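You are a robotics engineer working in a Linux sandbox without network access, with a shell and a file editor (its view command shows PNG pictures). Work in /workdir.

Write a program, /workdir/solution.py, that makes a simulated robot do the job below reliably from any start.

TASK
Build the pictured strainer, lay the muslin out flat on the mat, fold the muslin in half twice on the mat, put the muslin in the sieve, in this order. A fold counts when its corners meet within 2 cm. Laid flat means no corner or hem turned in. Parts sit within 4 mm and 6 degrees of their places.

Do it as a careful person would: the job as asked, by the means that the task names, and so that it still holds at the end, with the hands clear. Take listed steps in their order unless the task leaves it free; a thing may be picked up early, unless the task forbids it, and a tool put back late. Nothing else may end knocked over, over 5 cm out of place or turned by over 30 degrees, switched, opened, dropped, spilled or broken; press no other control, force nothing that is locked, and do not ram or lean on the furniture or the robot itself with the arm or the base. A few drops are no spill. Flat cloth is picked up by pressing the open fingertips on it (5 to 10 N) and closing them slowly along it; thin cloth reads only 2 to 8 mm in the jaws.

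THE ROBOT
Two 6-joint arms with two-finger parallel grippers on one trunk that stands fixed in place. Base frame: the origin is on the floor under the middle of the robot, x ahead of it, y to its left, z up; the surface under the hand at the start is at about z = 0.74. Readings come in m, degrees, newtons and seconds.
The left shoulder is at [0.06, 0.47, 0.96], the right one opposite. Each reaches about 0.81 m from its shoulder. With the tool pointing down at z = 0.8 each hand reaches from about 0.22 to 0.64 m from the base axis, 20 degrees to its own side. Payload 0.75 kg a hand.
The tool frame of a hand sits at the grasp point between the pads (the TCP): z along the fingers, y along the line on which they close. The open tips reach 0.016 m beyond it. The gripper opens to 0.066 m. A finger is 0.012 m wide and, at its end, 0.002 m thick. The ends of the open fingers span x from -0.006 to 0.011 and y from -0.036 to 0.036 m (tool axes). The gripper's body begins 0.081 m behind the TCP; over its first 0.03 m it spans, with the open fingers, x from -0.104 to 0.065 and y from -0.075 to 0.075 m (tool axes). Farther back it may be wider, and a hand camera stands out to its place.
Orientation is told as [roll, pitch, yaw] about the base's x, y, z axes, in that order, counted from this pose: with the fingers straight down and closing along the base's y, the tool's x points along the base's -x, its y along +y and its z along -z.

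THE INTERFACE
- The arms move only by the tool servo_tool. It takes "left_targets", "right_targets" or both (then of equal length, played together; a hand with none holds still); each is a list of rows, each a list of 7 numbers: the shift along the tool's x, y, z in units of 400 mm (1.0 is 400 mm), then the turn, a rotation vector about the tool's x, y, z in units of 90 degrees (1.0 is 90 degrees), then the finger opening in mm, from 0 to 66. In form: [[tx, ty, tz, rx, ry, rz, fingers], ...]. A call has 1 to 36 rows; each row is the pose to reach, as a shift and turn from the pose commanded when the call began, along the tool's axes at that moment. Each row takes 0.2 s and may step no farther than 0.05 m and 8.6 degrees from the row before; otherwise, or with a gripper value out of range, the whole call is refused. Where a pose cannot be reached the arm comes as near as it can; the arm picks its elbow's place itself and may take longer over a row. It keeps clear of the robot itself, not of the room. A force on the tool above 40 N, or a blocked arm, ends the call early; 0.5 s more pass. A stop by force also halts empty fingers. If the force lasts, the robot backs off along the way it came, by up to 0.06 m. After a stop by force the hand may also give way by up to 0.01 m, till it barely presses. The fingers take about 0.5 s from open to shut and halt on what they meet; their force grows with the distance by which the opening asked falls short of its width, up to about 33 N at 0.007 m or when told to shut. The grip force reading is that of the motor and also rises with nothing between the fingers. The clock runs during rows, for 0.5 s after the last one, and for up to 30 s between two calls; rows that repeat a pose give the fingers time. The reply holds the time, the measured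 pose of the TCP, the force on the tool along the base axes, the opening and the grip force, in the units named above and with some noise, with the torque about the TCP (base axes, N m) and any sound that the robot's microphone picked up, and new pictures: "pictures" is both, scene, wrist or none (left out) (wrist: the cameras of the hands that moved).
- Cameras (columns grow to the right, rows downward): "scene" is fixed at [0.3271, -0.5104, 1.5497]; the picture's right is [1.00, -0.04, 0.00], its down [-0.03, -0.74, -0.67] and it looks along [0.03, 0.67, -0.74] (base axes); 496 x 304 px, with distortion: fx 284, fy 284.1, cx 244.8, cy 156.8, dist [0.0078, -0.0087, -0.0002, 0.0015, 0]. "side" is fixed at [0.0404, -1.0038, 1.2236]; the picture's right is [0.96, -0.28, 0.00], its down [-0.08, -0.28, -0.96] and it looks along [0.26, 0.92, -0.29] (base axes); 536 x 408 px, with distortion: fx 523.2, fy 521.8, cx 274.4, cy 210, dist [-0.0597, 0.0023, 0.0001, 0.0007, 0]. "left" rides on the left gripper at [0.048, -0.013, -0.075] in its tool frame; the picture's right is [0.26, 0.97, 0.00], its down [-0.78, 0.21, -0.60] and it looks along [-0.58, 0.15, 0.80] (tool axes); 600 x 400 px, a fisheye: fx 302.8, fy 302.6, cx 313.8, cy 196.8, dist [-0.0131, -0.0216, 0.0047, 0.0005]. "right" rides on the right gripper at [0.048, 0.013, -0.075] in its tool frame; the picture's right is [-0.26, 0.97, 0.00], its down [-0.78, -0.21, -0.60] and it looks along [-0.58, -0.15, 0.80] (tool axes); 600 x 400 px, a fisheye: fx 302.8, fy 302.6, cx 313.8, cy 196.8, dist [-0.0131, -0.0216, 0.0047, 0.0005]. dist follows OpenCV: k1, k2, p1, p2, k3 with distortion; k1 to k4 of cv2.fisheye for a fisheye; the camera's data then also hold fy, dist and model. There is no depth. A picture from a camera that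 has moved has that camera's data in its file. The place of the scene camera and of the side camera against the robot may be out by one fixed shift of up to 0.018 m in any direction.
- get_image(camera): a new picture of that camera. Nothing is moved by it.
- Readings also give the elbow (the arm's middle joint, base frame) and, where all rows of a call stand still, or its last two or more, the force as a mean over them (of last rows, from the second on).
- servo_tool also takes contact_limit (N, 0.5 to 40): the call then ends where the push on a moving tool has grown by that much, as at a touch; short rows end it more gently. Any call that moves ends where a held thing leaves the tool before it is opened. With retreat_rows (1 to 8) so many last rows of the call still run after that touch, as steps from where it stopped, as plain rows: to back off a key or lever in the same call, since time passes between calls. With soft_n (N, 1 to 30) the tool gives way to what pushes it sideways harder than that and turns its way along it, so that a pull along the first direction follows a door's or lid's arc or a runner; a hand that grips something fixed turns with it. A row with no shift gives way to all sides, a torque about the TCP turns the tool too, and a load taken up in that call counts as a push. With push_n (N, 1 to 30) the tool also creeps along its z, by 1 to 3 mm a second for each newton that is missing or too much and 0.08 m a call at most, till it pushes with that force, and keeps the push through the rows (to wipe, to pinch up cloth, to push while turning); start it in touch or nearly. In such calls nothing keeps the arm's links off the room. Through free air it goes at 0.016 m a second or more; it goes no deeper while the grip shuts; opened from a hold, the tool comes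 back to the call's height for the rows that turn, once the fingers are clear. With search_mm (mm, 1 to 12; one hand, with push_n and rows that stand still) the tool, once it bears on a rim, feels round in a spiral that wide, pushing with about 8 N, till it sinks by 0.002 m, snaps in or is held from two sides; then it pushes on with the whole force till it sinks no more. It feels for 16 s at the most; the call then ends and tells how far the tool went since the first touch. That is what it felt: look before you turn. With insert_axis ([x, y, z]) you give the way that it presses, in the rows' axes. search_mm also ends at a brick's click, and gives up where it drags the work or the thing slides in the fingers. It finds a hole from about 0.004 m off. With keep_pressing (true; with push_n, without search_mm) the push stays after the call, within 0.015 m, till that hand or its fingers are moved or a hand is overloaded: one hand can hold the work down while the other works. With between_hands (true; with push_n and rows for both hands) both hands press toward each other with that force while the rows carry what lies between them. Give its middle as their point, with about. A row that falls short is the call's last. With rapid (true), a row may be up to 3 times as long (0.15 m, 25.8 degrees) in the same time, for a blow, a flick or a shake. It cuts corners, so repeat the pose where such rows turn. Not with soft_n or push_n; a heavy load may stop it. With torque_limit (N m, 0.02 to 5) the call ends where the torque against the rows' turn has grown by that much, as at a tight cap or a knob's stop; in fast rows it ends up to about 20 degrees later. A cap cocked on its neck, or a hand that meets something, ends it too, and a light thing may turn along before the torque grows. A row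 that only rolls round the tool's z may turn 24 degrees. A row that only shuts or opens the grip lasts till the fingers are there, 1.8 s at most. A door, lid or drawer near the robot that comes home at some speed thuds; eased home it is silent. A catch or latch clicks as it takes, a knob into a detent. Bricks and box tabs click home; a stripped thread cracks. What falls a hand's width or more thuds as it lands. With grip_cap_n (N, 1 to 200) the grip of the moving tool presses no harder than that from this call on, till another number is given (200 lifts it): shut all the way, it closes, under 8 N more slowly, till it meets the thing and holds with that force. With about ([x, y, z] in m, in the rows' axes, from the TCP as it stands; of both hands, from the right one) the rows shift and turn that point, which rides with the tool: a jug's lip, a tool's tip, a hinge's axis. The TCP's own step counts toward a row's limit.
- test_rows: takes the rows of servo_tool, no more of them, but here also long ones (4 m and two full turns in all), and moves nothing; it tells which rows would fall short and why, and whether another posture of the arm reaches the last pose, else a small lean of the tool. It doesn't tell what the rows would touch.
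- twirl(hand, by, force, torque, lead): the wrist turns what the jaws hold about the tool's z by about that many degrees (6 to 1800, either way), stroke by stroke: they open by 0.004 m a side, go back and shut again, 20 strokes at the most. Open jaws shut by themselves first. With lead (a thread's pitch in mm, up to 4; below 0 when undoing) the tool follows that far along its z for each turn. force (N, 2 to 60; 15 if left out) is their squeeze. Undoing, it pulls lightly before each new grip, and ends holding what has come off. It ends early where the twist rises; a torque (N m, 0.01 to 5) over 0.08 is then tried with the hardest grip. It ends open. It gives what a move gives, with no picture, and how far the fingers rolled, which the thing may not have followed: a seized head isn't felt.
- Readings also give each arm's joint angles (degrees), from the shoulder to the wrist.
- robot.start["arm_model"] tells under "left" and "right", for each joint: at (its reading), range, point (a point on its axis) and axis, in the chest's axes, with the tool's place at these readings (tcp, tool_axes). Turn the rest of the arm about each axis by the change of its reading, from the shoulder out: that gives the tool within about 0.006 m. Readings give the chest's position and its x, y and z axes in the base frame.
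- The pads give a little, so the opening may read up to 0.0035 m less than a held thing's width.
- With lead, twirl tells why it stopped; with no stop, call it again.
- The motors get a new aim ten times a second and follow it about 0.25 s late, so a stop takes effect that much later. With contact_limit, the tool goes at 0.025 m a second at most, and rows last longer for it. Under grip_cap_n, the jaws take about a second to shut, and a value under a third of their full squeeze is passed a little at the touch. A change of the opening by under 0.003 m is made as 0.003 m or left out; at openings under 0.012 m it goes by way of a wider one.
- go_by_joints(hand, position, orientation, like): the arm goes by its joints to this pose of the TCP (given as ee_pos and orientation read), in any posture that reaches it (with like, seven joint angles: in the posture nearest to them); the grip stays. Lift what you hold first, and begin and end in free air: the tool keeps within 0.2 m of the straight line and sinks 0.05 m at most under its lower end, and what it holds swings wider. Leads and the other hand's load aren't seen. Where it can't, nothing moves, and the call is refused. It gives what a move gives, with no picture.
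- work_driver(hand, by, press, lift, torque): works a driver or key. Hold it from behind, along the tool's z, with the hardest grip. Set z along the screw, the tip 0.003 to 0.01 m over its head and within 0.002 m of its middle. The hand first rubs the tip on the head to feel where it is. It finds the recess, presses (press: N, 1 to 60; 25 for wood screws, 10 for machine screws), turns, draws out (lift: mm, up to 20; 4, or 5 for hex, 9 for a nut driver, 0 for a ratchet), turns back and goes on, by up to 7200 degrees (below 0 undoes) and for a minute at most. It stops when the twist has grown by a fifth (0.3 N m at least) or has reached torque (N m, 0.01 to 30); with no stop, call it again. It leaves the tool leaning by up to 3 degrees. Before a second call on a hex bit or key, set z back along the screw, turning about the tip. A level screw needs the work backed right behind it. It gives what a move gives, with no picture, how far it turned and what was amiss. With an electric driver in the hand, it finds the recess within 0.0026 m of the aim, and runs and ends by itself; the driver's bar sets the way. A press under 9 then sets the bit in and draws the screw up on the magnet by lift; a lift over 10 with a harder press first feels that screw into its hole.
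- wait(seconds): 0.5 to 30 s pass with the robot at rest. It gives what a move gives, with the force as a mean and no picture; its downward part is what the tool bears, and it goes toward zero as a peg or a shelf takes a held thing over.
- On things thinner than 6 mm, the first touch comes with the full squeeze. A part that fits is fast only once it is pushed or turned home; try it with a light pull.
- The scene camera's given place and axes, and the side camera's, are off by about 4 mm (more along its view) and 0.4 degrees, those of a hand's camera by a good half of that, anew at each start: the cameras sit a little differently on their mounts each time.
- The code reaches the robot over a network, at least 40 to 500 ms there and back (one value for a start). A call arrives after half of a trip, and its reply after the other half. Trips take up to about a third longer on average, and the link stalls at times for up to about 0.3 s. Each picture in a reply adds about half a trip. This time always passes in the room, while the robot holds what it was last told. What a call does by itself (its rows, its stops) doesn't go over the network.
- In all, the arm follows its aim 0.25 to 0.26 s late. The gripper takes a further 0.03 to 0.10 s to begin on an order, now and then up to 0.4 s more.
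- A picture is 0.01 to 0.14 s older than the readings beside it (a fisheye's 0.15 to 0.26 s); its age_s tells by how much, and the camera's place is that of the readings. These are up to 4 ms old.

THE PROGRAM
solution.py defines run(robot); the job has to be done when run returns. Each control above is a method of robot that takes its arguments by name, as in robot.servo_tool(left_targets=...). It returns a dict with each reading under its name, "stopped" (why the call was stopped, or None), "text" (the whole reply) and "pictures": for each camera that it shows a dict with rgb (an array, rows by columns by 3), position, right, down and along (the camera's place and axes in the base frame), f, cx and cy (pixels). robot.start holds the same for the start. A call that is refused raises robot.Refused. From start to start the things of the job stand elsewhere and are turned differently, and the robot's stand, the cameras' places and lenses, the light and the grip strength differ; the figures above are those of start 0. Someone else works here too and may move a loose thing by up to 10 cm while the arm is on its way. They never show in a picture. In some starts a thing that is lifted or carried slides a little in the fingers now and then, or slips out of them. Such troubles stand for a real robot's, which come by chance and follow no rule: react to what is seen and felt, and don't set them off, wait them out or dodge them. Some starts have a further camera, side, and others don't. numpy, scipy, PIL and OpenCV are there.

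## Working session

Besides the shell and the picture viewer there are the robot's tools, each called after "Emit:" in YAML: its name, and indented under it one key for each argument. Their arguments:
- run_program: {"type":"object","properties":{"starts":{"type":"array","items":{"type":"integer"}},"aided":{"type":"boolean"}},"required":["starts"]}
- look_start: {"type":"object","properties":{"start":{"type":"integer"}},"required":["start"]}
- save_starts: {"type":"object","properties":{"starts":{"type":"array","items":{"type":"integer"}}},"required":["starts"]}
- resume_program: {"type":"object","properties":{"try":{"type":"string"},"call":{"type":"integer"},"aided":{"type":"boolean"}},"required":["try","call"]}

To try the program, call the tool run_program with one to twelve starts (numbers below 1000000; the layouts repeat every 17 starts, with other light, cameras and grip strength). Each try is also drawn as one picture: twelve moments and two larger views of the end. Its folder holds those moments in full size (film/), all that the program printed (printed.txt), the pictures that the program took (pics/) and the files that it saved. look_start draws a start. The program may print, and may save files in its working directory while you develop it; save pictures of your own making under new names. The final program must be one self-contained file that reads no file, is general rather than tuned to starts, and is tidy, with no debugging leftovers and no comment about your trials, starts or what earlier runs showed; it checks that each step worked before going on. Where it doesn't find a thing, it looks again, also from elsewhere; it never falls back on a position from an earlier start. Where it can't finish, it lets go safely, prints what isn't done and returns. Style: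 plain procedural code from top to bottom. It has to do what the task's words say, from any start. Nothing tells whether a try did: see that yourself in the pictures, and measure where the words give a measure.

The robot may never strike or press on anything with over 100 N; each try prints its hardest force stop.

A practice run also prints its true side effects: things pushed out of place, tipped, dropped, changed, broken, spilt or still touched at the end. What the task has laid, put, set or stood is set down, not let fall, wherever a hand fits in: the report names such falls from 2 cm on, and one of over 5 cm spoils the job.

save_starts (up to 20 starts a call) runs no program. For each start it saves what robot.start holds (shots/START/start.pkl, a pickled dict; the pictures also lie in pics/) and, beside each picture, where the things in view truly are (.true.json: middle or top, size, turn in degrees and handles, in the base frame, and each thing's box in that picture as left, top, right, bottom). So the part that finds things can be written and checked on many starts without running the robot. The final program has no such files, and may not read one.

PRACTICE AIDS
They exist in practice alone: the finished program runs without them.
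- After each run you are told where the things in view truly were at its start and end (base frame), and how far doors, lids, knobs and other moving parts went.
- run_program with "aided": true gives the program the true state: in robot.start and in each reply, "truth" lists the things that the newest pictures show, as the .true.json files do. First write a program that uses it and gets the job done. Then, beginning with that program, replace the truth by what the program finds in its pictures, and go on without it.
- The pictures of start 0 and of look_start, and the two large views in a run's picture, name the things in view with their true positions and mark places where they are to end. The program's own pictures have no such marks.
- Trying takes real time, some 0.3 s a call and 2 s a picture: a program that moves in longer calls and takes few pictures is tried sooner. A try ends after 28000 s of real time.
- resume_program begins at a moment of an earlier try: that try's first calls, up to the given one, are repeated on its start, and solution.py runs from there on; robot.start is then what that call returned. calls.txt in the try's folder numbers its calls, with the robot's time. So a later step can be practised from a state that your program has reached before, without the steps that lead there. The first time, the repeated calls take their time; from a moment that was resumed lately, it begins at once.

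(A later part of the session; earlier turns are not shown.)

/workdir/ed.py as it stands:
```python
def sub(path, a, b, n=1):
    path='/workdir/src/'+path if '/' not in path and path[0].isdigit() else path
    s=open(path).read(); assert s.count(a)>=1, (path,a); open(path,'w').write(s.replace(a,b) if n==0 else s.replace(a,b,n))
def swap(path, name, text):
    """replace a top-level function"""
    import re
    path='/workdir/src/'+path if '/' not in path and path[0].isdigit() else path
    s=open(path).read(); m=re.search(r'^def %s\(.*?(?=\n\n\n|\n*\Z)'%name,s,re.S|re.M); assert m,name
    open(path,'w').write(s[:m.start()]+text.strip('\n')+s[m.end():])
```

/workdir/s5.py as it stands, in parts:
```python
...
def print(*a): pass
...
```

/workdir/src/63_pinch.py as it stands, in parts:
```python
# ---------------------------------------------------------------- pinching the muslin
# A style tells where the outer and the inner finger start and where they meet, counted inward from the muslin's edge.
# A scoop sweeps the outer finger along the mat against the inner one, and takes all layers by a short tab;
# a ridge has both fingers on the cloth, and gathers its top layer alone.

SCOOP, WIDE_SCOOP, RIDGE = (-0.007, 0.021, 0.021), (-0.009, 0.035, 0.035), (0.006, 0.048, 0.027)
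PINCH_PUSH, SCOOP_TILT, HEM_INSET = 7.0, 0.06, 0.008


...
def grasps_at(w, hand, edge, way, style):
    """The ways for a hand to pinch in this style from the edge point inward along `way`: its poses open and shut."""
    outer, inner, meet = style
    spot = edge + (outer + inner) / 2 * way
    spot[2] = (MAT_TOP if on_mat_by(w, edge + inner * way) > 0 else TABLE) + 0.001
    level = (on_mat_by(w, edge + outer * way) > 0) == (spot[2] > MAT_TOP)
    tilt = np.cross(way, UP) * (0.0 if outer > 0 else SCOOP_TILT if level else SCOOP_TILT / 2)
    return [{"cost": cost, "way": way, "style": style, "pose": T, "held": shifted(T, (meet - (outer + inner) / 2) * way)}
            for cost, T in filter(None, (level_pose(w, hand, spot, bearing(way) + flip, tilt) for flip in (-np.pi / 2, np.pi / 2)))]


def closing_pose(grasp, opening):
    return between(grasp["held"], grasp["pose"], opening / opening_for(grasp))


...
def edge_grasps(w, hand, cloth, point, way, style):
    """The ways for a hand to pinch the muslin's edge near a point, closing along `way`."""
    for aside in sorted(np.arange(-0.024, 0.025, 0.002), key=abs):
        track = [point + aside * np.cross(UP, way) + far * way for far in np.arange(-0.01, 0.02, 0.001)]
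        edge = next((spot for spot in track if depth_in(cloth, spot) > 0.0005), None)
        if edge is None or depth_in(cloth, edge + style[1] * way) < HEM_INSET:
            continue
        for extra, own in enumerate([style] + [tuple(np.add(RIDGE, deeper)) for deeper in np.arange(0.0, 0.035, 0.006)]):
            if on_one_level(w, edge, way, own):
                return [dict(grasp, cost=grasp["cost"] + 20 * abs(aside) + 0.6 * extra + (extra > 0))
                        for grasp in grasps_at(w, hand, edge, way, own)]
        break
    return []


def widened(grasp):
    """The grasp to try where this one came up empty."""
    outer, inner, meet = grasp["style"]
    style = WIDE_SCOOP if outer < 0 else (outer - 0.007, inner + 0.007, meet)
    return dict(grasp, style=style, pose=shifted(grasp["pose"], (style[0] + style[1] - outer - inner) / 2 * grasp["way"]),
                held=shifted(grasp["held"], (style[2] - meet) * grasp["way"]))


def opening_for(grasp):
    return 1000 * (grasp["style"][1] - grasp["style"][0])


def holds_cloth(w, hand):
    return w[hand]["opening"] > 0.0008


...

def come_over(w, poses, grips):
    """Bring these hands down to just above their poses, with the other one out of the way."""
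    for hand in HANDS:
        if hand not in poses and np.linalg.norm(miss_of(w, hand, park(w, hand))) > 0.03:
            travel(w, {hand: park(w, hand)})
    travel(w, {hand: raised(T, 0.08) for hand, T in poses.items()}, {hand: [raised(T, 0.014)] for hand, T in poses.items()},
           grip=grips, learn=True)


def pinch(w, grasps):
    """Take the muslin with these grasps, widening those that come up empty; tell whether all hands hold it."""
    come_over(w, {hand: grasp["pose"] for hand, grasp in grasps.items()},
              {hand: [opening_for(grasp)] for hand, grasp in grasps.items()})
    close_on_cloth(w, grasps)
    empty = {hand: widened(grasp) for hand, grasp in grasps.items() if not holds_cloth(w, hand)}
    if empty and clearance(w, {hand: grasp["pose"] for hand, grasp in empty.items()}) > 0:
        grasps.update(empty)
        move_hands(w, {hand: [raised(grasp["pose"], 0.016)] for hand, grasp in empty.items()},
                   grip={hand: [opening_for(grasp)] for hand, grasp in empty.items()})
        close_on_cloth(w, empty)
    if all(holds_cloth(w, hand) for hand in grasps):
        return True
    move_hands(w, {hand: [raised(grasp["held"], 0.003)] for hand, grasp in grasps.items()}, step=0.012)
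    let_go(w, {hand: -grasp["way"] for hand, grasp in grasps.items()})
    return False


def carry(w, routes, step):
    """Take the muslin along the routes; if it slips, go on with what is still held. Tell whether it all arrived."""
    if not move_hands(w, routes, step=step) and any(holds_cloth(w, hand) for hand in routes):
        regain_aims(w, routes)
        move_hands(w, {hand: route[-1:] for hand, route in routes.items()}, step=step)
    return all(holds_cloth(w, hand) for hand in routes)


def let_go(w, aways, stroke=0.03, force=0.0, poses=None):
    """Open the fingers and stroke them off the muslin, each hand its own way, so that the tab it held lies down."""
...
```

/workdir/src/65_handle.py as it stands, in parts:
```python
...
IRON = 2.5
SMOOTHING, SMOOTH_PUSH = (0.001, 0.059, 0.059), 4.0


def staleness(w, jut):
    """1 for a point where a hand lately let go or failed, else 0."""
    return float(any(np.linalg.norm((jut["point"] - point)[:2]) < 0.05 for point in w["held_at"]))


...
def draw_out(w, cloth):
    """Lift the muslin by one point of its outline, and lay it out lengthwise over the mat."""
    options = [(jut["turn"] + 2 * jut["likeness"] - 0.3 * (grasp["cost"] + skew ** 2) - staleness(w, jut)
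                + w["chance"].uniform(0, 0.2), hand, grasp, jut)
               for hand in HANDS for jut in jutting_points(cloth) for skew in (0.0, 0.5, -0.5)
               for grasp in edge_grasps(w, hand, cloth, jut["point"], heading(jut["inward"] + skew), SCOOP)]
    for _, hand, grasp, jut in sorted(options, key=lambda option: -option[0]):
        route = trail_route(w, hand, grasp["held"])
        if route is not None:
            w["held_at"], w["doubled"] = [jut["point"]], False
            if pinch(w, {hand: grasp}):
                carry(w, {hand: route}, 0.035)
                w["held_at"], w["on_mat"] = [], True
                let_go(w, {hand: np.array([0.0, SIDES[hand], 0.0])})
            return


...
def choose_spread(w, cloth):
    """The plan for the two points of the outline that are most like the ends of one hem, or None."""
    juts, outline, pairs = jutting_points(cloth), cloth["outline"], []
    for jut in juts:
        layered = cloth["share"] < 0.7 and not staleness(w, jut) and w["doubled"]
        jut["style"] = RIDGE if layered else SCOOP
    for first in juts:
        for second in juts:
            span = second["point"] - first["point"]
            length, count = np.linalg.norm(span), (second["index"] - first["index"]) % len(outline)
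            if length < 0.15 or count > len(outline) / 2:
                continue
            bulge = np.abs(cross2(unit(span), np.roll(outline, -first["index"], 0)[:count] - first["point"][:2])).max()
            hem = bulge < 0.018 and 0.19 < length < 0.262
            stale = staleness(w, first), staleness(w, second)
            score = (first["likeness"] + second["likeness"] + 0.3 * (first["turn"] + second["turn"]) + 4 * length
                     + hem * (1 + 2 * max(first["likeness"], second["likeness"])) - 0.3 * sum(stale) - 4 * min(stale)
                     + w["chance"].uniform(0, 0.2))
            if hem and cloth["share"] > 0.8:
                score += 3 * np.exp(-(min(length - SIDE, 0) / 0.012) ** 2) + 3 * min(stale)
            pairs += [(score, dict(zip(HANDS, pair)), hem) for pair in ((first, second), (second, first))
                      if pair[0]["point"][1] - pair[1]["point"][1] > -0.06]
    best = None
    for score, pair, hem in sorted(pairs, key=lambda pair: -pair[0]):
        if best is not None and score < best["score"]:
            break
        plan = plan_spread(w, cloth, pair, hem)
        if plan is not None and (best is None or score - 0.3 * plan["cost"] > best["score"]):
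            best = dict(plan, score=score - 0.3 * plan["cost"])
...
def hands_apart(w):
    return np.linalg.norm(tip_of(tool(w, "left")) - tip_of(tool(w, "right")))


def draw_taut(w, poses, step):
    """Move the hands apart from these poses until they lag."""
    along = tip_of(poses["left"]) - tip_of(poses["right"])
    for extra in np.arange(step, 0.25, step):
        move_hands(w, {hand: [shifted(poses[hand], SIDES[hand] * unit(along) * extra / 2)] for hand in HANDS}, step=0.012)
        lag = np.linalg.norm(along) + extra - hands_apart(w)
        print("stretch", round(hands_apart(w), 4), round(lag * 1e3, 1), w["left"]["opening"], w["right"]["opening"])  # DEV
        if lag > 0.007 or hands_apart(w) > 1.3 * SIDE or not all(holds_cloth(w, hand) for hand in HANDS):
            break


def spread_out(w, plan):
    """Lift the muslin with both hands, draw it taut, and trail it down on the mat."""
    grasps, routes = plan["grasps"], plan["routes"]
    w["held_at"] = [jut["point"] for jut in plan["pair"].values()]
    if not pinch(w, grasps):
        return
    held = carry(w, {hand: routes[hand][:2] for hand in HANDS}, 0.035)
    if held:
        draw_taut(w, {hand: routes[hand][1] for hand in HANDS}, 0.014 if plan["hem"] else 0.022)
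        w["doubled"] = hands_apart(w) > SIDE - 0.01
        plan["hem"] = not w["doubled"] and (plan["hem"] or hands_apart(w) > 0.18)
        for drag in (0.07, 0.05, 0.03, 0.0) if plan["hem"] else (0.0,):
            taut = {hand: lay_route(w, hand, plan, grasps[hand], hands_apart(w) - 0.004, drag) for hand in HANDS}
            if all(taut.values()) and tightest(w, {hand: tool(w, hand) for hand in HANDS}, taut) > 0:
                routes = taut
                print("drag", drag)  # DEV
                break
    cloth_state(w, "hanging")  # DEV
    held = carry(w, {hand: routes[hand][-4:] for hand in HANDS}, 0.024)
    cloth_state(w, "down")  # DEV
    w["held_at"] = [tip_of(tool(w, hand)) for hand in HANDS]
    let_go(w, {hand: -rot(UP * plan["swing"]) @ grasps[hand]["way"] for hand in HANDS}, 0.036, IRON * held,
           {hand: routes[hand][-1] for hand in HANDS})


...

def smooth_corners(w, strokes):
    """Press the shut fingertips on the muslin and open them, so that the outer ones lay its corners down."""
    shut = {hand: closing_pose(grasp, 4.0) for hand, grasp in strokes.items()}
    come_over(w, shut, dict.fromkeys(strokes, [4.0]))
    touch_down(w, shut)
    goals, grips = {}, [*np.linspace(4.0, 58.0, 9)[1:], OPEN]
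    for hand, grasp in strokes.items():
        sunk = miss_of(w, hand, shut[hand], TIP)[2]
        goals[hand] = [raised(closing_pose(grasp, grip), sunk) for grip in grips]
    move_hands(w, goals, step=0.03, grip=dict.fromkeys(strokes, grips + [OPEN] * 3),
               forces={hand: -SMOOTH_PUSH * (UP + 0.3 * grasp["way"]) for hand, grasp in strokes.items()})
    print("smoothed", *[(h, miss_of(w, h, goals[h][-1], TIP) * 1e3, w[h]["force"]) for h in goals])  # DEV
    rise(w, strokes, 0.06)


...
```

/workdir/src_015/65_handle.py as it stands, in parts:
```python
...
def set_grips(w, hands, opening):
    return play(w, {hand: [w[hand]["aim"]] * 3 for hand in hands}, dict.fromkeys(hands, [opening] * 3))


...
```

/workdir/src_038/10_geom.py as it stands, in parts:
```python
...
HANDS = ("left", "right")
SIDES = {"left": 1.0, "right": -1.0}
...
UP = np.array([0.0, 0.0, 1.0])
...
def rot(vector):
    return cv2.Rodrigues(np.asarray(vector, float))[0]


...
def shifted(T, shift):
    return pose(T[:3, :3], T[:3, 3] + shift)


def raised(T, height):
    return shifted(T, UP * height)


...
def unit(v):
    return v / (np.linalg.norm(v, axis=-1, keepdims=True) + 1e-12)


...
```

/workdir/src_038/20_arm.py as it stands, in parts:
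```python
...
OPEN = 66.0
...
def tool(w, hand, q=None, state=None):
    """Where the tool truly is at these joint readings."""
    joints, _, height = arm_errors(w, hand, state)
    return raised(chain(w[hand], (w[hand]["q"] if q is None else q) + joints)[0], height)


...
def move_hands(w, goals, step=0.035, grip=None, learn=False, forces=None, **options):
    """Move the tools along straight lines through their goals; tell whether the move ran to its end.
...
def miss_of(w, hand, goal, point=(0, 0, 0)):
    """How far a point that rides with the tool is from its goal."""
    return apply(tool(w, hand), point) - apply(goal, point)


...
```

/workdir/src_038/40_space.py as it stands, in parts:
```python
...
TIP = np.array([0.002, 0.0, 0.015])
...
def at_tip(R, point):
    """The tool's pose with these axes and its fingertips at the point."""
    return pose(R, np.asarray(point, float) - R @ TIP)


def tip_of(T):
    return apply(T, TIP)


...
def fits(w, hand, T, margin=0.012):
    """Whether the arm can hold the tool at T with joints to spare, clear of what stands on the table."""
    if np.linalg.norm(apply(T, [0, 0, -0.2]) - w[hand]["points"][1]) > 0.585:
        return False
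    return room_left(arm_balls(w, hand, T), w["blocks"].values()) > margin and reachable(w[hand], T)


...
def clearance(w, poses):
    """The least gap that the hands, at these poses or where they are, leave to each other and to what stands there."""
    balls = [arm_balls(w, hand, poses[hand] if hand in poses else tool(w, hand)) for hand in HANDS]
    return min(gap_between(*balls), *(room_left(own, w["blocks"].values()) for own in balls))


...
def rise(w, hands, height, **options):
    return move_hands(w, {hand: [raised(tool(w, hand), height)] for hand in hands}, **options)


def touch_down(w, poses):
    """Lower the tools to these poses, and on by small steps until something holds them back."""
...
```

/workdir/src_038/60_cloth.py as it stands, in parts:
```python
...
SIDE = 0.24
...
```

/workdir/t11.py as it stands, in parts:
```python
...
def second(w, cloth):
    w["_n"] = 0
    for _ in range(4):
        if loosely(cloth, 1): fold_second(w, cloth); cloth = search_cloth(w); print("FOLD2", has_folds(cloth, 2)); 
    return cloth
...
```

```bash
cd /workdir && cp -r src src_039 && cat ed.py && python3 - <<'E'
from ed import *
P='src/63_pinch.py';H='src/65_handle.py'
sub(P,'''# A style tells where the outer and the inner finger start and where they meet, counted inward from the muslin's edge.
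# A scoop sweeps the outer finger along the mat against the inner one, and takes all layers by a short tab;
# a ridge has both fingers on the cloth, and gathers its top layer alone.

SCOOP, WIDE_SCOOP, RIDGE = (-0.007, 0.021, 0.021), (-0.009, 0.035, 0.035), (0.006, 0.048, 0.027)
PINCH_PUSH, SCOOP_TILT, HEM_INSET = 7.0, 0.06, 0.008
''','''# A style tells where the outer and the inner finger start and where they meet, counted inward from the muslin's edge,
# and how much lower the outer one stands. A scoop sweeps the outer finger along the mat against the inner one, and
# takes all layers by a short tab; a ridge has both fingers on the cloth, and gathers its top layer alone.

SCOOP, RIDGE = (-0.007, 0.021, 0.021, 0.0025), (0.006, 0.048, 0.027, 0.0)
PINCH_PUSH, HEM_INSET = 7.0, 0.008
''')
sub(P,'''    outer, inner, meet = style
    spot =''','''    outer, inner, meet, lower = style
    spot =''')
sub(P,'''(0.0 if outer > 0 else SCOOP_TILT if level else SCOOP_TILT / 2)''','''lower / (inner - outer) * (1.0 if level else 0.4)''')
sub(P,'''[tuple(np.add(RIDGE, deeper)) for deeper in np.arange(0.0, 0.035, 0.006)]''','''[(*np.add(RIDGE[:3], deeper), 0.0) for deeper in np.arange(0.0, 0.035, 0.006)]''')
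sub(P,'''    outer, inner, meet = grasp["style"]
    style = WIDE_SCOOP if outer < 0 else (outer - 0.007, inner + 0.007, meet)
''','''    outer, inner, meet, lower = grasp["style"]
    more = min(0.016, 0.065 - (inner - outer))
    out, along = (0.15 * more, 0.85 * more) if outer < 0 else (more / 2, 0.0)
    style = (outer - out, inner + more - out, meet + along, lower)
''')
sub(P,'''    move_hands(w, {hand: [raised(grasp["held"], 0.003)] for hand, grasp in grasps.items()}, step=0.012)
    let_go(''','''    w["missed_at"] += [tip_of(grasp["held"]) for hand, grasp in grasps.items() if not holds_cloth(w, hand)]
    move_hands(w, {hand: [raised(grasp["held"], 0.003)] for hand, grasp in grasps.items()}, step=0.012)
    let_go(''')
swap(P,'let_go','''def let_go(w, aways, stroke=0.03, force=0.0, poses=None, opening=16.0):
    """Open the fingers and stroke them off the muslin, each hand its own way, so that the tab it held lies down."""
    poses = poses or {hand: tool(w, hand) for hand in aways}
    set_grips(w, aways, min(opening, 16.0))
    ends = {}
    for hand, away in aways.items():
        steps = [shifted(poses[hand], share * stroke * away) for share in (1.0, 0.75, 0.5, 0.25, 0.0)]
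        ends[hand] = next((T for T in steps if fits(w, hand, T, 0.002)), steps[-1])
    for goals, options in (({hand: [T] for hand, T in ends.items()}, {"step": 0.008, "forces": dict.fromkeys(ends, -force * UP)}),
                           ({hand: [raised(T, 0.07)] for hand, T in ends.items()}, {})):
        for _ in range(3):
            if move_hands(w, goals, grip=opening, **options):
                break
        print("stroked", *[(h, miss_of(w, h, goals[h][0], TIP) * 1e3, w[h]["force"]) for h in goals]) if options else 0  # DEV
''')
sub(P,'''def come_over(w, poses, grips):''','''def in_groups(w, poses):
    """The hands together if there is room for both at these poses, else one by one."""
    return [list(poses)] if clearance(w, poses) > 0.005 else [[hand] for hand in poses]


def come_over(w, poses, grips):''')

sub(H,'''SMOOTHING, SMOOTH_PUSH = (0.001, 0.059, 0.059), 4.0
''','''SMOOTHING, SMOOTH_PUSH = (0.001, 0.059, 0.059, -0.002), 4.0
''')
swap(H,'staleness','''def is_near(jut, points):
    return float(any(np.linalg.norm((jut["point"] - point)[:2]) < 0.05 for point in points))
''')
sub(H,'''- staleness(w, jut)
                + w["chance"]''','''- is_near(jut, w["missed_at"])
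                + w["chance"]''')
sub(H,'''            w["held_at"], w["doubled"] = [jut["point"]], False
            if pinch(w, {hand: grasp}):
                carry(w, {hand: route}, 0.035)
                w["held_at"], w["on_mat"] = [], True
''','''            if pinch(w, {hand: grasp}):
                carry(w, {hand: route}, 0.035)
                w.update(held_at=[], missed_at=[], on_mat=True)
''')
sub(H,'''        layered = cloth["share"] < 0.7 and not staleness(w, jut) and w["doubled"]
''','''        layered = 0.36 < cloth["share"] < 0.65 and len(w["held_at"]) and not is_near(jut, w["held_at"])
''')
sub(H,'''            stale = staleness(w, first), staleness(w, second)
            score = (first["likeness"] + second["likeness"] + 0.3 * (first["turn"] + second["turn"]) + 4 * length
                     + hem * (1 + 2 * max(first["likeness"], second["likeness"])) - 0.3 * sum(stale) - 4 * min(stale)
                     + w["chance"].uniform(0, 0.2))
            if hem and cloth["share"] > 0.8:
                score += 3 * np.exp(-(min(length - SIDE, 0) / 0.012) ** 2) + 3 * min(stale)
''','''            again = is_near(first, w["held_at"]) * is_near(second, w["held_at"])
            score = (first["likeness"] + second["likeness"] + 0.3 * (first["turn"] + second["turn"])
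                     + 4 * length - 3 * (length > 0.27) + hem * (1 + 2 * max(first["likeness"], second["likeness"]))
                     - 4 * again - 0.7 * (is_near(first, w["missed_at"]) + is_near(second, w["missed_at"]))
                     + w["chance"].uniform(0, 0.2))
            if hem and cloth["share"] > 0.8:
                score += 3 * np.exp(-(min(length - SIDE, 0) / 0.012) ** 2) + 3.4 * again
''')
swap(H,'draw_taut','''def draw_taut(w, poses, step, most):
    """Move the hands apart from these poses until they lag, or are as far apart as the muslin allows."""
    along = tip_of(poses["left"]) - tip_of(poses["right"])
    for extra in np.arange(step, most - np.linalg.norm(along) + step / 2, step):
        move_hands(w, {hand: [shifted(poses[hand], SIDES[hand] * unit(along) * extra / 2)] for hand in HANDS}, step=0.012)
        lag = np.linalg.norm(along) + extra - hands_apart(w)
        print("stretch", round(hands_apart(w), 4), round(lag * 1e3, 1), w["left"]["opening"], w["right"]["opening"])  # DEV
        if lag > 0.007 or not all(holds_cloth(w, hand) for hand in HANDS):
            break
''')
sub(H,'''def spread_out(w, plan):''','''def spread_out(w, cloth, plan):''')
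sub(H,'''    w["held_at"] = [jut["point"] for jut in plan["pair"].values()]
''','')
sub(H,'''0.014 if plan["hem"] else 0.022)
        w["doubled"] = hands_apart(w) > SIDE - 0.01
        plan["hem"] = not w["doubled"] and (plan["hem"] or hands_apart(w) > 0.18)
''','''0.014 if plan["hem"] else 0.022,
                  SIDE - 0.008 if cloth["share"] > 0.75 else 1.15 * SIDE)
        plan["hem"] = hands_apart(w) < SIDE + 0.005 and (plan["hem"] or hands_apart(w) > 0.18)
''')
sub(H,'''    w["held_at"] = [tip_of(tool(w, hand)) for hand in HANDS]
''','''    w.update(held_at=[tip_of(tool(w, hand)) for hand in HANDS], missed_at=[])
''')
sub(H,'spread_out(w, plan)\n','spread_out(w, cloth, plan)\n')
swap(H,'smooth_corners','''def smoothing_pose(grasp, opening):
    """The pose with the inner finger at its place and the outer one, this far off, just clear of the muslin."""
    tilt = SMOOTHING[3] * (1000 / max(opening, 14.0) - 1000 / opening_for(grasp))
    T = closing_pose(grasp, opening)
    return at_tip(rot(np.cross(grasp["way"], UP) * tilt) @ T[:3, :3], tip_of(T))


def smooth_corners(w, strokes):
    """Press the fingertips on the muslin and open them, so that the outer ones lay its corners down."""
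    grips = [*np.linspace(12.0, 58.0, 8), OPEN]
    firsts = {hand: smoothing_pose(grasp, grips[0]) for hand, grasp in strokes.items()}
    come_over(w, firsts, dict.fromkeys(strokes, grips[:1]))
    touch_down(w, firsts)
    goals = {hand: [raised(smoothing_pose(grasp, grip), miss_of(w, hand, firsts[hand], TIP)[2]) for grip in grips]
             for hand, grasp in strokes.items()}
    move_hands(w, goals, step=0.03, grip=dict.fromkeys(strokes, grips + [OPEN] * 3),
               forces=dict.fromkeys(strokes, -SMOOTH_PUSH * UP))
    print("smoothed", *[(h, miss_of(w, h, goals[h][-1], TIP) * 1e3, w[h]["force"]) for h in goals])  # DEV
    rise(w, strokes, 0.06)
''')
E
grep -n "held_at\|doubled" src/*.py; grep -n "def new_world" -A16 src/*.py
```

```text
def sub(path, a, b, n=1):
    path='/workdir/src/'+path if '/' not in path and path[0].isdigit() else path
    s=open(path).read(); assert s.count(a)>=1, (path,a); open(path,'w').write(s.replace(a,b) if n==0 else s.replace(a,b,n))
def swap(path, name, text):
    """replace a top-level function"""
    import re
    path='/workdir/src/'+path if '/' not in path and path[0].isdigit() else path
    s=open(path).read(); m=re.search(r'^def %s\(.*?(?=\n\n\n|\n*\Z)'%name,s,re.S|re.M); assert m,name
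    open(path,'w').write(s[:m.start()]+text.strip('\n')+s[m.end():])
src/35_filter.py:13:         "chance": np.random.default_rng(0), "held_at": [], "doubled": False, "on_mat": False}
src/65_handle.py:38:                w.update(held_at=[], missed_at=[], on_mat=True)
src/65_handle.py:96:        layered = 0.36 < cloth["share"] < 0.65 and len(w["held_at"]) and not is_near(jut, w["held_at"])
src/65_handle.py:106:            again = is_near(first, w["held_at"]) * is_near(second, w["held_at"])
src/65_handle.py:159:    w.update(held_at=[tip_of(tool(w, hand)) for hand in HANDS], missed_at=[])
src/70_fold.py:140:                w["open_side"], w["doubled"] = unit((resting - moved).sum(0)), True
src/70_fold.py:147:    """Scoop up both layers near the loose corners at one end of the doubled muslin, and lay them on the other end."""
src/35_filter.py:10:def new_world(robot):
src/35_filter.py-11-    start = robot.start
src/35_filter.py-12-    w = {"robot": robot, "state": np.zeros(26), "doubt": spread(ARM_DOUBT, ARM_DOUBT), "slots": {}, "blocks": {},
src/35_filter.py-13-         "chance": np.random.default_rng(0), "held_at": [], "doubled": False, "on_mat": False}
src/35_filter.py-14-    for hand in HANDS:
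src/35_filter.py-15-        w[hand] = new_arm(start, hand)
src/35_filter.py-16-    take_readings(w, start)
src/35_filter.py-17-    for hand in HANDS:
src/35_filter.py-18-        picture = start["pictures"][hand]
src/35_filter.py-19-        left, _, right = np.linalg.svd(np.c_[picture["right"], picture["down"], picture["along"]])
src/35_filter.py-20-        w[hand]["mount"] = inv(w[hand]["read"]) @ pose(left @ right, picture["position"])
src/35_filter.py-21-        w[hand]["aim"] = w[hand]["read"]
src/35_filter.py-22-    return w
src/35_filter.py-23-
src/35_filter.py-24-
src/35_filter.py-25-def slot_of(w, name):
src/35_filter.py-26-    return slice(w["slots"][name], w["slots"][name] + 6)
```

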